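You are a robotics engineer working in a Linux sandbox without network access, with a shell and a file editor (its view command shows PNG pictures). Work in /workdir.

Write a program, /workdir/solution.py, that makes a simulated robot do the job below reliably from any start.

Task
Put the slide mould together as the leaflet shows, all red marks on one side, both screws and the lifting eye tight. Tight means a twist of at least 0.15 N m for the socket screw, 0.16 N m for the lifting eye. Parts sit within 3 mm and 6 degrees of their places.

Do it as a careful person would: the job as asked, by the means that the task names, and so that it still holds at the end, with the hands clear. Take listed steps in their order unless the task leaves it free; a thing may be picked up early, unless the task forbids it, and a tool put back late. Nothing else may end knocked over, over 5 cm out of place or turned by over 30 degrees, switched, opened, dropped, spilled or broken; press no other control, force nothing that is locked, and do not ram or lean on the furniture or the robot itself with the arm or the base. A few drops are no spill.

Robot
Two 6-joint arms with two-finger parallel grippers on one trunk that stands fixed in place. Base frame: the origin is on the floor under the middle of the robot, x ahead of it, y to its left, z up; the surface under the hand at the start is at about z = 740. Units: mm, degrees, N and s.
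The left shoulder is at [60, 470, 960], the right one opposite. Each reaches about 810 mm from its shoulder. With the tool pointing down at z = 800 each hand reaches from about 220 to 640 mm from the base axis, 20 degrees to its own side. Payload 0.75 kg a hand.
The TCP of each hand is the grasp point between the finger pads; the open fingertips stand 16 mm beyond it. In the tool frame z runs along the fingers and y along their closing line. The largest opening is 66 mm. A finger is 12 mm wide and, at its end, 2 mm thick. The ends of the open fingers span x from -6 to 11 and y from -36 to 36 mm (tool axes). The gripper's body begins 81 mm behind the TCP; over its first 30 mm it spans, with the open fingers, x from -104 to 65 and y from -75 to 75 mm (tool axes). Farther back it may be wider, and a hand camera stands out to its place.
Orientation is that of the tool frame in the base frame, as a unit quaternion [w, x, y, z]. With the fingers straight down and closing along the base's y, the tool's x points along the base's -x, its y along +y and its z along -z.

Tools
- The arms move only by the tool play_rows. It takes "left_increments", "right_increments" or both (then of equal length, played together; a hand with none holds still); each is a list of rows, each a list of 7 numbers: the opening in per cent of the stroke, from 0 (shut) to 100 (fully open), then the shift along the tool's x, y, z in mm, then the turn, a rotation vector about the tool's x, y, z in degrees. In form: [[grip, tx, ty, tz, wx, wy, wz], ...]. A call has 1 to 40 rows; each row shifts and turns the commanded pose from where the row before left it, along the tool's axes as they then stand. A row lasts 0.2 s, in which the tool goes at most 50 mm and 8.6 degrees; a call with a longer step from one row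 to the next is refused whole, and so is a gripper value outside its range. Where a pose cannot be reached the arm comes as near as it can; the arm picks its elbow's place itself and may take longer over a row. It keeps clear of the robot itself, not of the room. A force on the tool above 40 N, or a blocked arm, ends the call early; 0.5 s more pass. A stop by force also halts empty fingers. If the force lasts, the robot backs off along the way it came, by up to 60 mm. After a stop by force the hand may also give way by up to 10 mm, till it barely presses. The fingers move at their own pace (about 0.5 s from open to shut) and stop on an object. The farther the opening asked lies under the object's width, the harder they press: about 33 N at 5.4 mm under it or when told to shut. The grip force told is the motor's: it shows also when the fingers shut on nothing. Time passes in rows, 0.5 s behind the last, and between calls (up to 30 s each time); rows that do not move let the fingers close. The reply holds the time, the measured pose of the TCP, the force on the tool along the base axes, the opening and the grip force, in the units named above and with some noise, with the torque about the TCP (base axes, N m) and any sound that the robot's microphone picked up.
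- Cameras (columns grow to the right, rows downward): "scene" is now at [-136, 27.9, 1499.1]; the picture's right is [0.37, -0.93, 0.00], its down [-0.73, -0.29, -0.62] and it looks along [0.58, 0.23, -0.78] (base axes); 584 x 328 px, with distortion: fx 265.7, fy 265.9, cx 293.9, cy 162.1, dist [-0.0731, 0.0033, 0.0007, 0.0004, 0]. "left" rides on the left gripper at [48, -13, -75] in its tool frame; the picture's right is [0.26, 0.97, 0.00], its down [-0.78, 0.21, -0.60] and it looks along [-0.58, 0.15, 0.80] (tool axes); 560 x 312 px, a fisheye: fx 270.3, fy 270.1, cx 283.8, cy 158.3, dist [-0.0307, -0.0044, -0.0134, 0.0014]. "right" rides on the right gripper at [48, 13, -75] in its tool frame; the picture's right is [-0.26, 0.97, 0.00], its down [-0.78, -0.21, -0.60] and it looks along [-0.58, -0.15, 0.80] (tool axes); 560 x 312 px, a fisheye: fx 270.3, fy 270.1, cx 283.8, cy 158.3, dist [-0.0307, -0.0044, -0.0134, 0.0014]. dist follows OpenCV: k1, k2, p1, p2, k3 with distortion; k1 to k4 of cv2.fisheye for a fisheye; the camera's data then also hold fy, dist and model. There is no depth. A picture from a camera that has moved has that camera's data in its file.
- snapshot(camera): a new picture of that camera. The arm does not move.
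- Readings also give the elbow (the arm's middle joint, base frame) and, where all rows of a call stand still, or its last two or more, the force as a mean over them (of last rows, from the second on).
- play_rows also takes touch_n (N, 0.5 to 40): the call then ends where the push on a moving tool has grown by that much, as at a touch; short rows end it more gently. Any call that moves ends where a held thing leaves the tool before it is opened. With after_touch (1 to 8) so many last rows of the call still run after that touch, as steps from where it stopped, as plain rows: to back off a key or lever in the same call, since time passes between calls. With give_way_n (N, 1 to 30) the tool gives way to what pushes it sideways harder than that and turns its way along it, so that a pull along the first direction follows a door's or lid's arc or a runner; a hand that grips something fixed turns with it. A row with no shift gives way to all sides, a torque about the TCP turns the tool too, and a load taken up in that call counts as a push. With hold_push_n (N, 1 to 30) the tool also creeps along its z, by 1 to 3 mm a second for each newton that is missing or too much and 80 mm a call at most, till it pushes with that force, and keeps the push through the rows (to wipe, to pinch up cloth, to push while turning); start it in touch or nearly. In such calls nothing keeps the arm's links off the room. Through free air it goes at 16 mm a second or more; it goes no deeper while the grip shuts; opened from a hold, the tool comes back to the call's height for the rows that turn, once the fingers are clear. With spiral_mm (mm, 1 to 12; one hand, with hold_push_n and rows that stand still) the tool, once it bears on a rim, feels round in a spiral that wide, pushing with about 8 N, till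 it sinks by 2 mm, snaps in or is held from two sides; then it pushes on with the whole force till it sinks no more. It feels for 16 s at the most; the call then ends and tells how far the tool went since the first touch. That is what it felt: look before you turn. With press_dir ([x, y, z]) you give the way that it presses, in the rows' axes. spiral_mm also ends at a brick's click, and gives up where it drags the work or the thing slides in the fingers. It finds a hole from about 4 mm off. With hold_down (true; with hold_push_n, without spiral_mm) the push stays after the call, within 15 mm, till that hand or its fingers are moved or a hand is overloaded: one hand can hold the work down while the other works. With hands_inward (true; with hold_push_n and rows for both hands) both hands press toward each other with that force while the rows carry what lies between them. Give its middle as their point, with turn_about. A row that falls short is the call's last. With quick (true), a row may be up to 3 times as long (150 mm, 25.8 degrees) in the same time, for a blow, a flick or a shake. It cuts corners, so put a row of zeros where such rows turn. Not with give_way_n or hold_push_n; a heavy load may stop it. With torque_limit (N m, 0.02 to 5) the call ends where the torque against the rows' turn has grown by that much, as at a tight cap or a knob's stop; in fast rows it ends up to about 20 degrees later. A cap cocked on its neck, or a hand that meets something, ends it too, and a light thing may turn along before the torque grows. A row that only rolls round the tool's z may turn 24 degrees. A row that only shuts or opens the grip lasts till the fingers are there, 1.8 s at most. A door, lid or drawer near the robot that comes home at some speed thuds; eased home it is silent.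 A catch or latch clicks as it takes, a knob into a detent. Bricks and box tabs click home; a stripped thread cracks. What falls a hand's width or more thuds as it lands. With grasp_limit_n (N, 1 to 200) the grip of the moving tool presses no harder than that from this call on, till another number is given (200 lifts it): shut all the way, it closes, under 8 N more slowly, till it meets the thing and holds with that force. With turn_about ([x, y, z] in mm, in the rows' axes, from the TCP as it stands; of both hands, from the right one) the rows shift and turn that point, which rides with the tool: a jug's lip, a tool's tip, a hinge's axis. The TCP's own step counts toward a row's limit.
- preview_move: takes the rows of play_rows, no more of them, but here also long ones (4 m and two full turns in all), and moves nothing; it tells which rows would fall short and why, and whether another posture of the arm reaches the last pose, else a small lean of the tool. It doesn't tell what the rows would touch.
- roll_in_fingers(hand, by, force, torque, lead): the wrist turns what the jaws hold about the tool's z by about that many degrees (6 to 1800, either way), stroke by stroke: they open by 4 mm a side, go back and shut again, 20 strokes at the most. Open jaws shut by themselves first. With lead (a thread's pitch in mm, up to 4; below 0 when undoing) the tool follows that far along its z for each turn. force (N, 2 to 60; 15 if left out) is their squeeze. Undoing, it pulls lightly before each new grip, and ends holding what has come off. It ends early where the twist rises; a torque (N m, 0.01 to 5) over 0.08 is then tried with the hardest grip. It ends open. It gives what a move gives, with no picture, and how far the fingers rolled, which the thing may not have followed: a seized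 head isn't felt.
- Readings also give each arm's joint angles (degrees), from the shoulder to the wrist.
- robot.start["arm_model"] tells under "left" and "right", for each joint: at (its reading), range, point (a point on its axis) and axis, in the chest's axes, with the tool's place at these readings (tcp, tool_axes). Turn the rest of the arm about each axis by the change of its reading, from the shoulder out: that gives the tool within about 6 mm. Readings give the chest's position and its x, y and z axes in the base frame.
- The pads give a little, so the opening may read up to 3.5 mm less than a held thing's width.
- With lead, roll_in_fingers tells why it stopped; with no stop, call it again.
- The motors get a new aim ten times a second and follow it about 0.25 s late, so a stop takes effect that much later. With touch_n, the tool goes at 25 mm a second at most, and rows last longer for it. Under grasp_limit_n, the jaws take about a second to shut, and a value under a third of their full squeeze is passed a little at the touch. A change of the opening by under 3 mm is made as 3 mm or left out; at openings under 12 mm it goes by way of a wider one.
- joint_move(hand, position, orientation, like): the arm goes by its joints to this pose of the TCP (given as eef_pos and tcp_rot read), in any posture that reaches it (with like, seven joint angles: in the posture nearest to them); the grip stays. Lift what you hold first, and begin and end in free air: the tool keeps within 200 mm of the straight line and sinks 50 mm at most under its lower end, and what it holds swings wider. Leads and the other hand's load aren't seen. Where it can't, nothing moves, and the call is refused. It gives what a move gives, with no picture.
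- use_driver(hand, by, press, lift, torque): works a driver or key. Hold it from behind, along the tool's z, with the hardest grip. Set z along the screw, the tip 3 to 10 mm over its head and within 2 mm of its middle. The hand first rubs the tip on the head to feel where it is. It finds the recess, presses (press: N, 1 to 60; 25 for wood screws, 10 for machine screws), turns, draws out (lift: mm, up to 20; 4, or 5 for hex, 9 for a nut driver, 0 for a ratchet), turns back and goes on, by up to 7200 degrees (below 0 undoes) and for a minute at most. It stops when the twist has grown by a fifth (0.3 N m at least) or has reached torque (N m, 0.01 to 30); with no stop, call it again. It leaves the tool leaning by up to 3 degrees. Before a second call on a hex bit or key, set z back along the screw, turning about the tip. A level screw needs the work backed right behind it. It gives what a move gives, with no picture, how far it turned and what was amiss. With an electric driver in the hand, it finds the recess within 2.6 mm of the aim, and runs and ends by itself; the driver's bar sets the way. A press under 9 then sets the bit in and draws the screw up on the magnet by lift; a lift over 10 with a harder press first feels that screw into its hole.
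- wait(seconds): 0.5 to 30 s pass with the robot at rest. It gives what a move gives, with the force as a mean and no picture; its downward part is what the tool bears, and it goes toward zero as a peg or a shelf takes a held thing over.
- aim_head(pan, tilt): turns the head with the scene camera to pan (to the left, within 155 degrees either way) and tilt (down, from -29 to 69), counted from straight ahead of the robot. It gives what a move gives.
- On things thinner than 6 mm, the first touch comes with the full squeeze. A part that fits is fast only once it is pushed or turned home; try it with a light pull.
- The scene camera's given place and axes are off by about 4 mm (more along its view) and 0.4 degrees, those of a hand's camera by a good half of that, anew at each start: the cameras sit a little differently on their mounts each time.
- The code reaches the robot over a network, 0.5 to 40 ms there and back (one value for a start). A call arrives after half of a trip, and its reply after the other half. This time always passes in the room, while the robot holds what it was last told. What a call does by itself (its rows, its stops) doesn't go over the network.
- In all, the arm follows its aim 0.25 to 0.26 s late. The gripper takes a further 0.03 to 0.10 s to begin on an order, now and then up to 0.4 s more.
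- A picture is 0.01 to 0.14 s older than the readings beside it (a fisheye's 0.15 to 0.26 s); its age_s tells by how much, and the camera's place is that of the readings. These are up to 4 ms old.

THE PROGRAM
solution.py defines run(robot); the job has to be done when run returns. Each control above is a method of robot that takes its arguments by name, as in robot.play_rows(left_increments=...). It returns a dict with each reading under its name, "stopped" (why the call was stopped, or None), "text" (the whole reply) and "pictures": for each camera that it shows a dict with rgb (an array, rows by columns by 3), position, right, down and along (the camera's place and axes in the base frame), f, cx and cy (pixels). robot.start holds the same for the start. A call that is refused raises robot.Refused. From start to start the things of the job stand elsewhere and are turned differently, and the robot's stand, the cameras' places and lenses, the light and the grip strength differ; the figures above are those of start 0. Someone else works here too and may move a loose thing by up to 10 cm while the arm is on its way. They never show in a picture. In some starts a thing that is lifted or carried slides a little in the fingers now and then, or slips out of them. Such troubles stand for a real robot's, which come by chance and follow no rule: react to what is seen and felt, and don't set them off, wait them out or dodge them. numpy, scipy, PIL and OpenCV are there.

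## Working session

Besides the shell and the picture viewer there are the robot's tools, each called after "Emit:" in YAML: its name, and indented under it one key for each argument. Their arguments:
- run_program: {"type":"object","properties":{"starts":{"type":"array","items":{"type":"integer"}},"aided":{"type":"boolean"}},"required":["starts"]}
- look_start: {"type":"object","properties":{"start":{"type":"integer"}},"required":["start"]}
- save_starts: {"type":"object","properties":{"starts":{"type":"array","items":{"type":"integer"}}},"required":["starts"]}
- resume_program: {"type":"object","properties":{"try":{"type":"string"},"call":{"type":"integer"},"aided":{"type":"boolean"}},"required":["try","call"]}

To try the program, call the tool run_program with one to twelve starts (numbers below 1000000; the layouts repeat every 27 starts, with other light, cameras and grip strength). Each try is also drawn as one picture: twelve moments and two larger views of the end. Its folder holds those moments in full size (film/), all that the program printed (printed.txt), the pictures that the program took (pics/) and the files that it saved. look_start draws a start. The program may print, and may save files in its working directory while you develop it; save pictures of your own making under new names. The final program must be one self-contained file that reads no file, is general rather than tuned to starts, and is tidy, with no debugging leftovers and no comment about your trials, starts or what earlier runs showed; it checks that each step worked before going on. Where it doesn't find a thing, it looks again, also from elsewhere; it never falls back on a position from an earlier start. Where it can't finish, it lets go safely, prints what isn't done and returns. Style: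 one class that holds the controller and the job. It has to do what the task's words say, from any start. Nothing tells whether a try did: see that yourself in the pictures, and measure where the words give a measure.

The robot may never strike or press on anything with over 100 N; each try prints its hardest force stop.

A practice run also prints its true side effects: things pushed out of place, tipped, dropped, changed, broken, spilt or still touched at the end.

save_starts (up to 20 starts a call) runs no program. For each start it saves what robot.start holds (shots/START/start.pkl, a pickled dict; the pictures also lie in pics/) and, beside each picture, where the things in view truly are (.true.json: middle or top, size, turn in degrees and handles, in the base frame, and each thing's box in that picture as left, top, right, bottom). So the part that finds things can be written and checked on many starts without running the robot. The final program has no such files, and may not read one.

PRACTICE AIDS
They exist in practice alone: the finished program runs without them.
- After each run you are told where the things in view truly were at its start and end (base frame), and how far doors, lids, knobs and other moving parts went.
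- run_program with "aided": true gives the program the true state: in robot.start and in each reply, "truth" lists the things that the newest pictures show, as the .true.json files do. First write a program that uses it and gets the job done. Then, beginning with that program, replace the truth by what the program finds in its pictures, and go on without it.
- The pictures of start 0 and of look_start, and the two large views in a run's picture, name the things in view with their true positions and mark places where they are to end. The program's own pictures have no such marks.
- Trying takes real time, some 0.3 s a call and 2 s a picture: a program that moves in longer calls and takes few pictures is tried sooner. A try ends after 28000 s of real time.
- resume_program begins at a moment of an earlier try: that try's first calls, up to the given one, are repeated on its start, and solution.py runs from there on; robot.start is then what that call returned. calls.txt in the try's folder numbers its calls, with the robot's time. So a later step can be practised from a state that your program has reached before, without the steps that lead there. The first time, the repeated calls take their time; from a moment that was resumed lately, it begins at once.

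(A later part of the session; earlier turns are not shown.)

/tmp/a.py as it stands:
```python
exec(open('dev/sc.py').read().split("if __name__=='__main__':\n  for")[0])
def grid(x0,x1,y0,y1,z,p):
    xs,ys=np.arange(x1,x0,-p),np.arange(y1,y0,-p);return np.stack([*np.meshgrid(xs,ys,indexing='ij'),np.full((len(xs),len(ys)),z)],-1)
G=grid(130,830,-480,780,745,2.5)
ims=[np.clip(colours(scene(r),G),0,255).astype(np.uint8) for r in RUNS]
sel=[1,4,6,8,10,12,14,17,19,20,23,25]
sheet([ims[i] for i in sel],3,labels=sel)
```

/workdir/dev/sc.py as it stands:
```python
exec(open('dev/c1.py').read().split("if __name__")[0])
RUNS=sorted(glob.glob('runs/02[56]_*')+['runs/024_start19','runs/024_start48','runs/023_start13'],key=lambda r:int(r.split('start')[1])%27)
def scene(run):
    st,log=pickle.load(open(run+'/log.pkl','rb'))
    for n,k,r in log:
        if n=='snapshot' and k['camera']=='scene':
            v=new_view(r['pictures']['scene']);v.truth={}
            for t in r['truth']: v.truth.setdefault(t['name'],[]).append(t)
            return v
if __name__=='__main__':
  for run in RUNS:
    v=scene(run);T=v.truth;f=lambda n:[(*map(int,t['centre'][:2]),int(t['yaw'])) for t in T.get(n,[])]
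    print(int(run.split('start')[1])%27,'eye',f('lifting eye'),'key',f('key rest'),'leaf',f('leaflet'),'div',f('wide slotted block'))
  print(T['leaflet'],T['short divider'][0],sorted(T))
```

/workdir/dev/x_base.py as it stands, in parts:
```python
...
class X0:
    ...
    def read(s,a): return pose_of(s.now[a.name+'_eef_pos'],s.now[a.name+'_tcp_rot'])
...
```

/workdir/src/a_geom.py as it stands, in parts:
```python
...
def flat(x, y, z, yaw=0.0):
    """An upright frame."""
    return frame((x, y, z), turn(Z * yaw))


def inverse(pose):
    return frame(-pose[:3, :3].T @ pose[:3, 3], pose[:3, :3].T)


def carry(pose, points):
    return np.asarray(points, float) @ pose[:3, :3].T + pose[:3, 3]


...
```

View /workdir/v/a.png

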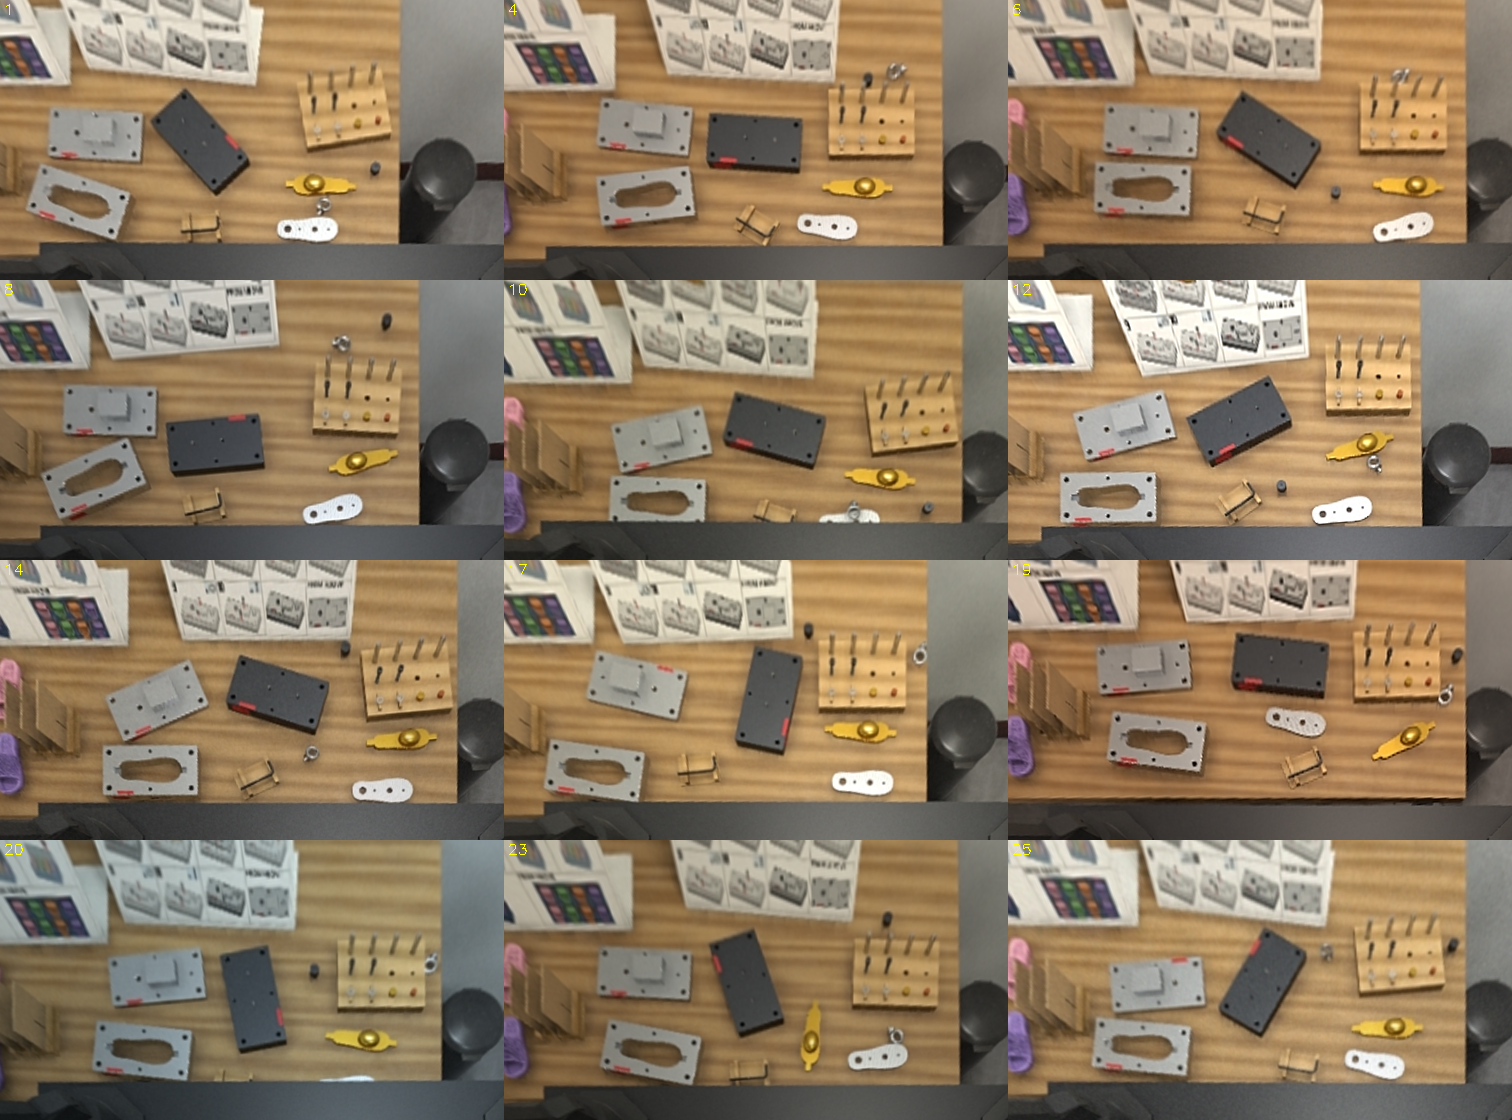

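```bash
cd /workdir
sed -i 's/^sel=.*/sel=[0,2,3,5,7,9,11,13,15,16,18,21,22,24,26]/; s/G=grid(130,830,-480,780,745,2.5)/G=grid(150,780,-440,400,745,2.2)/; s/sel\],3,/sel],4,/' /tmp/a.py; python3 /tmp/a.py
```

```text
(no output)
```

View /workdir/v/a.png

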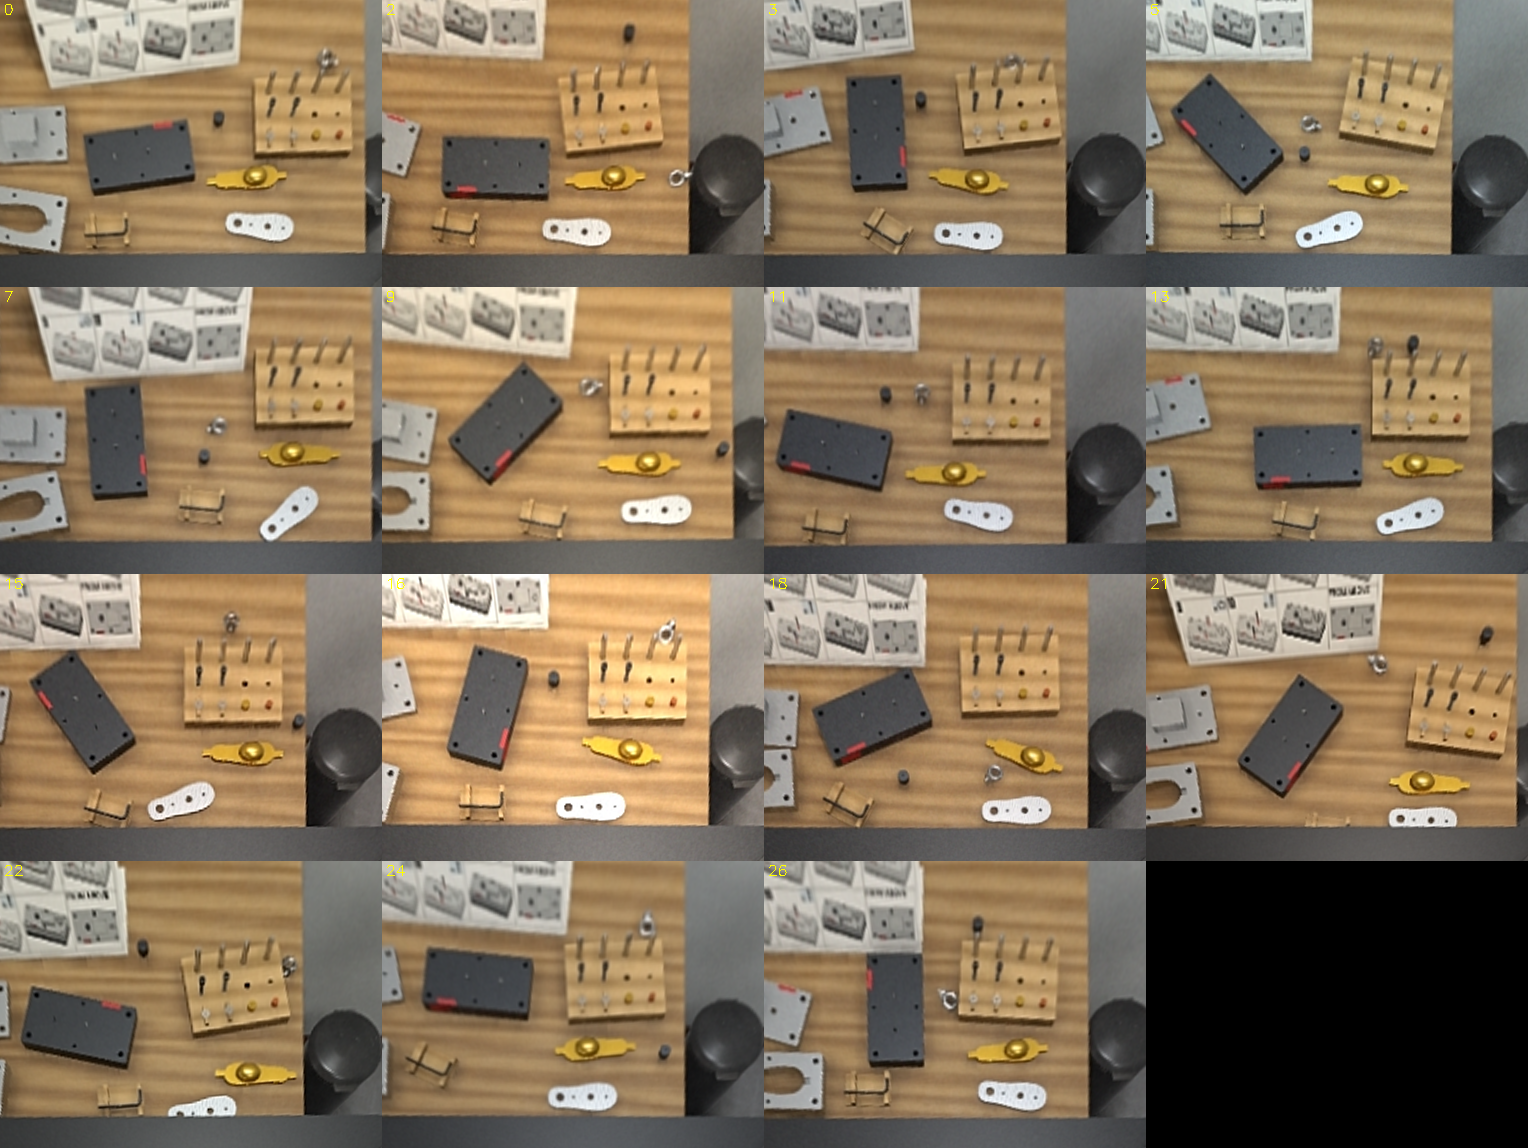

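```bash
cd /workdir && cat > dev/alltruth.py <<'EOF'
exec(open('dev/sc.py').read().split("if __name__=='__main__':\n  for")[0])
import json
ALL={}
for run in RUNS:
    n=int(run.split('start')[1])%27;st,log=pickle.load(open(run+'/log.pkl','rb'));T={}
    for r in [st]+[r for _,_,r in log]:
        for t in r.get('truth') or []: T.setdefault(t['name'],{}).setdefault(tuple(np.round(np.array(t['centre'])/9)),t)
    for f in glob.glob(f'shots/{n}/pics/*.true.json'):
        for t in json.load(open(f))['things']: T.setdefault(t['name'],{}).setdefault(tuple(np.round(np.array(t['centre'])/9)),t)
    ALL[n]={k:list(v.values()) for k,v in T.items()};T=ALL[n]
    t=T['size plug'][0];K=flat(*t['centre'][:2],762,t['yaw'])@flat(-25,50,-22)
    f=lambda n:[(*map(int,t['centre']),int(t['yaw']),t['tilt'],carry(inverse(K),t['centre'])[:2].round().tolist()) for t in T.get(n,[])][:1]
    print(n,f('lifting eye'),[(*map(int,t['centre']),t['yaw'],t['tilt'],t['size']) for t in T.get('leaflet',[])])
pickle.dump(ALL,open('dev/truth.pkl','wb'))
EOF
python3 dev/alltruth.py; python3 - <<'EOF'
import pickle,glob
for run in ('runs/023_start11',):
    st,log=pickle.load(open('/workdir/'+run+'/log.pkl','rb'))
    print({str(t) for _,_,r in log for t in r.get('truth') or [] if 'leaf' in t['name']})
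EOF
```

```text
0 [(646, -331, 748, 144, 101, [61.0, 133.0])] []
1 [(309, -27, 748, 63, 101, [-90.0, -222.0])] []
2 [(385, -245, 748, -170, 101, [135.0, -155.0])] []
3 [(634, -155, 748, 153, 101, [30.0, 101.0])] []
4 [(656, -200, 748, -174, 101, [65.0, 139.0])] []
5 [(500, 44, 748, 156, 101, [-170.0, -66.0])] []
6 [(630, -203, 748, -156, 101, [-2.0, 110.0])] []
7 [(468, -75, 748, 31, 101, [-188.0, -76.0])] []
8 [(669, -73, 748, 5, 101, [-44.0, 145.0])] []
9 [(548, -59, 748, 176, 101, [-146.0, 28.0])] []
10 [(247, -95, 753, -89, 79, [-167.0, -210.0])] []
11 [(547, 48, 748, 86, 101, [-172.0, 27.0])] []
12 [(375, -148, 748, 120, 101, [14.0, -207.0])] []
13 [(641, -108, 748, 64, 101, [-97.0, 121.0])] []
14 [(339, 1, 748, 49, 101, [-253.0, -149.0])] []
15 [(667, -103, 748, 84, 101, [-2.0, 147.0])] []
16 [(637, -222, 748, -124, 101, [67.0, 117.0])] []
17 [(581, -250, 748, -107, 101, [145.0, 61.0])] []
18 [(335, -108, 748, 44, 101, [-38.0, -208.0])] []
19 [(495, -316, 748, -119, 101, [126.0, -66.0])] [(759, 670, 873, -90.0, 0, [420.0, 193.0, 265.0])]
20 [(506, -290, 748, -116, 101, [125.0, 36.0])] []
21 [(576, -108, 748, -20, 101, [-191.0, 88.0])] []
22 [(540, -234, 748, 67, 101, [124.0, 36.0])] []
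23 [(344, -202, 748, -42, 101, [4.0, -145.0])] []
24 [(643, -183, 748, -91, 101, [78.0, 128.0])] []
25 [(545, -17, 748, 103, 101, [-175.0, 37.0])] []
26 [(480, -7, 748, -36, 101, [-129.0, -35.0])] [(683, 259, 873, -91.0, 0, [420.0, 193.0, 265.0])]
{"{'name': 'leaflet', 'centre': [746.0, 264.0, 873.0], 'size': [420.0, 193.0, 265.0], 'yaw': -92.0, 'tilt': 0, 'foot_top_z': [740.0, 1005.0]}"}
```

```bash
cd /workdir; ls; ls src dev; wc -l src/* dev/*.py
```

```text
dev
old
pics
runs
shots
solution.py
src
start0
v
dev:
alltruth.py
bundle.py
c1.py
dbg.py
e1.py
fric.pkl
fric.py
k1.py
k2.py
lay.py
lib0.py
load.py
mk.sh
mont.py
sc.py
t1.py
t10.py
t11.py
t12.py
t13.py
t14.py
t15.py
t2.py
t3.py
t4.py
t5.py
t6.py
t7.py
t8.py
t9.py
tr.py
truth.pkl
x_base.py

src:
a_geom.py
b_shapes.py
c_vision.py
d_arm.py
  179 src/a_geom.py
  154 src/b_shapes.py
  195 src/c_vision.py
   56 src/d_arm.py
   14 dev/alltruth.py
   37 dev/bundle.py
   22 dev/c1.py
   31 dev/dbg.py
   37 dev/e1.py
   18 dev/fric.py
   13 dev/k1.py
   17 dev/k2.py
   14 dev/lay.py
   91 dev/lib0.py
    3 dev/load.py
   12 dev/mont.py
   14 dev/sc.py
   11 dev/t1.py
   36 dev/t10.py
   37 dev/t11.py
    8 dev/t12.py
   74 dev/t13.py
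    9 dev/t14.py
   12 dev/t15.py
   16 dev/t2.py
   12 dev/t3.py
   16 dev/t4.py
   14 dev/t5.py
   20 dev/t6.py
   28 dev/t7.py
   17 dev/t8.py
   23 dev/t9.py
    9 dev/tr.py
  178 dev/x_base.py
 1427 total
```

```bash
cd /workdir; cat src/a_geom.py src/b_shapes.py
```

```text
from types import SimpleNamespace as Record

import cv2
import numpy as np
from scipy.interpolate import CubicSpline
from scipy.optimize import least_squares
from scipy.spatial import ConvexHull
from scipy.spatial.transform import Rotation

# ---------------------------------------------------------------- frames

X, Y, Z = np.eye(3)


def turn(vector):
    """Rotation matrix of a rotation vector in degrees."""
    return cv2.Rodrigues(np.radians(np.asarray(vector, float)))[0]


def turn_of(matrix):
    """Rotation vector, in degrees, of a rotation matrix or a frame."""
    return Rotation.from_matrix(matrix[:3, :3]).as_rotvec(degrees=True)


def frame(place=(0, 0, 0), axes=None):
    out = np.eye(4)
    out[:3, 3] = place
    if axes is not None:
        out[:3, :3] = axes
    return out


def flat(x, y, z, yaw=0.0):
    """An upright frame."""
    return frame((x, y, z), turn(Z * yaw))


def inverse(pose):
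    return frame(-pose[:3, :3].T @ pose[:3, 3], pose[:3, :3].T)


def carry(pose, points):
    return np.asarray(points, float) @ pose[:3, :3].T + pose[:3, 3]


def moved(pose, step):
    """The frame after a shift (mm) and a turn (degrees) along its own axes."""
    return pose @ frame(step[:3], turn(step[3:]))


def step_between(start, end):
    gap = inverse(start) @ end
    return np.r_[gap[:3, 3], turn_of(gap)]


def shifted(pose, shift):
    return frame(pose[:3, 3] + shift, pose[:3, :3])


def heading(vector):
    return float(np.degrees(np.arctan2(vector[1], vector[0])))


def yaw_of(pose):
    return heading(pose[:2, 0])


def wrap(angle):
    return (angle + 180) % 360 - 180


def unit(vector):
    return vector / (np.linalg.norm(vector, axis=-1, keepdims=True) + 1e-12)


def angle_between(a, b):
    return float(np.degrees(np.arccos(np.clip(unit(a) @ unit(b), -1, 1))))


# ---------------------------------------------------------------- shapes

def circle(x, y, radius, count=20):
    angles = np.arange(count) * 2 * np.pi / count
    return np.c_[x + radius * np.cos(angles), y + radius * np.sin(angles)]


def box(x0, x1, y0, y1):
    return np.array([(x0, y0), (x1, y0), (x1, y1), (x0, y1)], float)


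def lifted(outline, z):
    return np.c_[outline, np.full(len(outline), float(z))]


def planes_of(points):
    """Bounding planes (outward normal, offset) of the convex hull of points."""
    return np.unique(ConvexHull(points).equations.round(4), axis=0)


def blocked(eye, points, planes, margin):
    """Which sight lines from eye to the points pass through a convex solid grown by margin."""
    start = planes[:, :3] @ eye + planes[:, 3] - margin
    slope = (points - eye) @ planes[:, :3].T
    slope[np.abs(slope) < 1e-9] = 1e-9
    crossing = -start / slope
    enter = np.where(slope < 0, crossing, 0).max(1)
    leave = np.where(slope > 0, crossing, 1).min(1)
    return enter < leave


def new_shape(outline=None):
    """The edges by which a thing shows in a picture, and the convex solids by which it hides others.

    An edge is a point, a tangent, the normals of both faces and a shade. A rod is an upright round
    surface: x, y, and radius and height at both ends. outline gives further edges for a place of the eye."""
    return Record(edges=np.zeros((0, 13)), rods=[], solids=[], outline=outline)


def add_line(shape, outline, z, kind='top', gap=5.0, shade=0):
    """Adds a closed counter-clockwise outline. shade: +1 if darker inside, -1 if lighter."""
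    for a, b in zip(outline, np.roll(outline, -1, 0)):
        length = np.linalg.norm(b - a)
        count = max(1, int(round(length / gap)))
        along = np.r_[(b - a) / length, 0]
        side = np.cross(along, Z)
        faces = {'top': (Z, side), 'mark': (Z, Z), 'foot': (side, side), 'under': (-Z, side)}[kind]
        points = lifted(a + (b - a) * ((np.arange(count) + 0.5) / count)[:, None], z)
        rest = np.tile(np.r_[along, faces[0], faces[1], shade], (count, 1))
        shape.edges = np.vstack([shape.edges, np.c_[points, rest]])


def add_ring(shape, x, y, z, radius, kind='mark', shade=0):
    count = int(np.clip(3 * radius, 12, 30))
    add_line(shape, circle(x, y, radius / np.cos(np.pi / count), count), z, kind, 99, shade)


def add_solid(shape, outline, z0, z1):
    shape.solids.append(planes_of(np.vstack([lifted(outline, z0), lifted(outline, z1)])))


def add_block(shape, outline, z0, z1, gap=5.0, solid=True):
    add_line(shape, outline, z1, 'top', gap)
    add_line(shape, outline, z0, 'foot', 2 * gap)
    if solid:
        add_solid(shape, outline, z0, z1)


def add_rod(shape, x, y, radius, z0, z1, top_radius=None, top=True, foot='foot'):
    top_radius = top_radius or radius
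    shape.rods.append((x, y, radius, z0, top_radius, z1))
    shape.solids.append(planes_of(np.vstack([lifted(circle(x, y, radius, 12), z0),
                                             lifted(circle(x, y, top_radius, 12), z1)])))
    if top:
        add_ring(shape, x, y, z1, top_radius, 'top')
    if foot:
        add_ring(shape, x, y, z0, radius, foot)


def facing(shape, eye):
    """Points, tangents and shades of the edges that face an eye given in the shape's frame."""
    edges = shape.edges
    sight = unit(eye - edges[:, :3])
    front = np.maximum((sight * edges[:, 6:9]).sum(1), (sight * edges[:, 9:12]).sum(1)) > 0.12
    rows = [edges[front][:, [0, 1, 2, 3, 4, 5, 12]]]
    for x, y, r0, z0, r1, z1 in shape.rods:
        reach = np.hypot(eye[0] - x, eye[1] - y)
        cosine = (r0 + (r1 - r0) * (eye[2] - z0) / (z1 - z0)) / max(reach, 1e-6)
        if abs(cosine) > 0.8:
            continue
        count = max(2, int((z1 - z0) / 2))
        share = ((np.arange(count) + 0.5) / count)[:, None]
        for sign in (-1, 1):
            angle = np.arctan2(eye[1] - y, eye[0] - x) + sign * np.arccos(cosine)
            a = np.array([x + r0 * np.cos(angle), y + r0 * np.sin(angle), z0])
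            b = np.array([x + r1 * np.cos(angle), y + r1 * np.sin(angle), z1])
            rows.append(np.c_[a + (b - a) * share, np.tile(np.r_[unit(b - a), 0], (count, 1))])
    return np.vstack(rows + ([shape.outline(eye)] if shape.outline else []))


def finger_shape(opening):
    """Both fingers in the tool frame at a given opening; they show by their outline."""
    blade = [(8.17, 0, 15.6), (-1.85, 0, 15.85), (8.17, 1, 15.6), (-1.85, 1, 15.85),
             (19, 4.6, -42), (20, 25.5, -42), (-22.1, 5.5, -42), (-22.1, 20, -42)]
    knuckle = [(18.47 + 8.72 * np.cos(a), y, -50.1 + 9.27 * np.sin(a))
               for a in np.arange(24) * np.pi / 12 for y in (5, 25.3)]
    root = [(-22.1, 5.5, -42), (-22.1, 20, -42), (-33.7, 8.7, -75), (-33.7, 20, -75),
            (19, 25.5, -75), (19, 6, -75), (19, 25.5, -55), (19, 6, -55)]
    pieces = [(np.array(piece) + (0.5, opening / 2, 0.25)) * (1, side, 1)
              for side in (1, -1) for piece in (blade, knuckle, root)]

    def outline(eye):
        ahead = unit(-eye)
        across = unit(np.cross(ahead, Y))
        rows = []
        for index in (0, 1, 3, 4):
            piece = pieces[index]
            image = (piece - eye) / ((piece - eye) @ ahead)[:, None]
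            hull = piece[ConvexHull(np.c_[image @ across, image @ np.cross(ahead, across)]).vertices]
            for a, b in zip(hull, np.roll(hull, -1, 0)):
                count = max(1, int(np.linalg.norm(b - a) / 1.5))
                points = a + (b - a) * ((np.arange(count) + 0.5) / count)[:, None]
                keep = points[:, 0] > (17 if index in (1, 4) else -99)
                for other, planes in enumerate(shape.solids):
                    if other != index:
                        keep &= ~blocked(eye, eye + 4 * (points - eye), planes, 0.7)
                rows.append(np.c_[points, np.tile(np.r_[unit(b - a), -1], (count, 1))][keep])
        return np.vstack(rows)

    shape = new_shape(outline)
    shape.solids = [planes_of(piece) for piece in pieces]
    return shape


def eye_shape(stem=11.0, collar=5.0, centre=33.0, major=14.1, minor=3.8, wide=10.0, thin=3.6):
    """The lifting eye: stem along z from 0 up, ring in the x-z plane."""
    angles = np.radians(np.arange(-55, 236, 10))
    spine = np.c_[major * np.cos(angles), 0 * angles, centre + major * np.sin(angles)]
    along = np.c_[-np.sin(angles), 0 * angles, np.cos(angles)]

    def outline(eye):
        side = minor * unit(np.cross(along, eye - spine))
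        return np.vstack([np.c_[spine + sign * side, along, np.zeros(len(side))] for sign in (-1, 1)])

    shape = new_shape(outline)
    add_rod(shape, 0, 0, thin, 0, stem, top=False, foot='under')
    add_rod(shape, 0, 0, wide, stem, stem + collar, foot='under')
    corners = 0.8 * minor * np.vstack([np.eye(3), -np.eye(3)])
    shape.solids += [planes_of(np.vstack([a + corners, b + corners])) for a, b in zip(spine[:-4:4], spine[4::4])]
    return shape


def sole(half, count=72):
    """A smooth closed outline, mirrored about x, through points from the toe to the heel."""
    half = np.array(half, float)
    points = np.vstack([half, (half * (1, -1))[-2::-1]])
    run = np.r_[0, np.cumsum(np.linalg.norm(np.diff(points, axis=0), axis=1))]
    return CubicSpline(run, points, bc_type='periodic')(np.arange(count) * run[-1] / count)


def plate_shape(height, pin_radius, screw_radius, solid=True):
    shape = new_shape()
    add_block(shape, box(-115, 115, -60, 60), 0, height, solid=solid)
    for x, y in PIN_HOLES:
        add_ring(shape, x, y, height, pin_radius, shade=1)
    for x, y in SCREW_HOLES:
        add_ring(shape, x, y, height, screw_radius, shade=1)
    add_line(shape, box(-80, -40.2, -57.8, -50.1), height, 'mark', 3)
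    return shape


def make_shapes():
    """Every part has its origin in the middle of its underside, and +x toward the toe."""
    shapes = {name: new_shape() for name in ('insert', 'core', 'rack', 'pin', 'screw', 'washer', 'size plug',
                                         'date plug', 'bush', 'key rest')}
    shapes['base'] = base = plate_shape(25, 5.9, 3.7)
    for x in (-20, 52):
        add_rod(base, x, 0, 2.9, 25, 31, top=False)

    shapes['cavity plate'] = cavity = plate_shape(26, 6.5, 4.2, solid=False)
    hollow = sole([(76, 0), (71.3, 15), (58, 25.9), (35, 30.6), (5, 27.9), (-25, 23.6), (-50, 23.5),
                   (-65, 20.5), (-74.2, 11), (-76, 0)])
    add_line(cavity, hollow, 26, 'mark', 99, 1)
    for outline in (box(-89, -76, -7.5, 7.5), box(76, 89, -7.5, 7.5)):
        add_line(cavity, outline, 26, 'mark', 2.5)
    x, y = np.abs(cavity.edges[:, :2].T)
    cavity.edges = cavity.edges[(x < 70) | (x > 77) | (y > 8.5)]
    for side in (-1, 1):
        add_solid(cavity, box(-115, 115, 30.6, 60) * (1, side), 0, 26)
        add_solid(cavity, np.array([(-115, 23.6), (-25, 23.6), (20, 30.6), (-115, 31)]) * (1, side), 0, 26)
        add_solid(cavity, box(76, 115, -31, 31) * (side, 1), 0, 19)
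        add_solid(cavity, box(89, 115, -31, 31) * (side, 1), 0, 26)

    shapes['top plate'] = top = plate_shape(12, 6.5, 4.25)
    add_ring(top, *BUSH_HOLE, 12, 6.25, shade=1)
    add_ring(top, *EYE_HOLE, 12, 3.8, shade=1)
    add_block(top, box(-17, 53, -28, 28), 12, 30)

    insert = shapes['insert']
    outline = sole([(75, 0), (70.1, 15), (58, 26.3), (35, 29.7), (5, 27.4), (-25, 22.7), (-50, 22.7),
                    (-65, 19.6), (-73.5, 11), (-75, 0)])
    add_line(insert, outline, 9, 'top', 99)
    add_line(insert, outline[::2], 0, 'foot', 99)
    for x, radius in ((-49, 9.2), (-20, 3.1), (18, 7.2), (52, 3.1)):
        add_ring(insert, x, 0, 9, radius, shade=1)
    add_solid(insert, outline[::3][outline[::3, 0] > -26], 0, 9)
    add_solid(insert, outline[::3][outline[::3, 0] < -15], 0, 9)

    core = shapes['core']
    outline = sole([(69.5, 0), (65, 13), (56, 20.2), (35, 23.5), (5, 21.3), (-25, 17.2), (-50, 16.6),
                    (-61, 14.6), (-67.5, 8), (-69, 0)])
    add_line(core, outline, 9, 'top', 99)
    add_line(core, outline[::2], 0, 'foot', 99)
    core.edges = core.edges[np.abs(core.edges[:, 1]) > 7]
    first = len(core.edges)
    add_block(core, box(-88, 88, -6.4, 6.4), 2.5, 9, 2.5)
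    core.edges = core.edges[(np.arange(len(core.edges)) < first) | (np.abs(core.edges[:, 0]) > 70)]
    dome = circle(0, 0, 1, 30) * (27, 20)
    add_line(core, dome + (19, 0), 9, 'foot', 99)
    add_solid(core, outline[::3][outline[::3, 0] > -26], 0, 9)
    add_solid(core, outline[::3][outline[::3, 0] < -15], 0, 9)
    core.solids.append(planes_of(np.vstack([lifted(dome[::3] * np.sqrt(1 - u * u) + (19, 0), 9 + 18 * u)
                                            for u in (0, 0.4, 0.7, 0.97)])))

    rack = shapes['rack']
    add_block(rack, box(-105, 105, -80, 80), 0, 22, 6)
    add_ring(rack, 25, 0, 22, 6.25, shade=1)
    add_ring(rack, 75, 0, 22, 4.15, shade=1)
    for x in (-75, -25):
        add_block(rack, box(x - 3.5, x + 3.5, -72, -32), 22, 30, 4)

    add_rod(shapes['pin'], 0, 0, 5.95, 0, 56, top=False, foot=None)
    add_rod(shapes['pin'], 0, 0, 5.95, 56, 63, 3.5, foot=None)
    add_rod(shapes['screw'], 0, 0, 3.95, 0, 45, top=False)
    add_rod(shapes['screw'], 0, 0, 6.4, 45, 53)
    add_rod(shapes['washer'], 0, 0, 8, 0, 1.6, foot=None)
    shapes['washer'].rods.clear()
    add_ring(shapes['washer'], 0, 0, 1.6, 4.3)
    add_rod(shapes['size plug'], 0, 0, 8.95, 0, 10)
    add_rod(shapes['date plug'], 0, 0, 6.95, 0, 10)
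    add_rod(shapes['bush'], 0, 0, 5.95, 0, 11, top=False)
    add_rod(shapes['bush'], 0, 0, 11.95, 11, 25.5)
    shapes['eye'] = eye_shape()
    add_solid(shapes['key rest'], box(-52, 52, -37, 37), 0, 23)
    return shapes


TABLE = 740.0
PIN_HOLES = [(-100, -43), (-100, 43), (100, -43), (100, 43)]
SCREW_HOLES = [(0, -46), (0, 46)]
BUSH_HOLE, EYE_HOLE = (-45, 0), (85, 0)
SHAPES = make_shapes()
```

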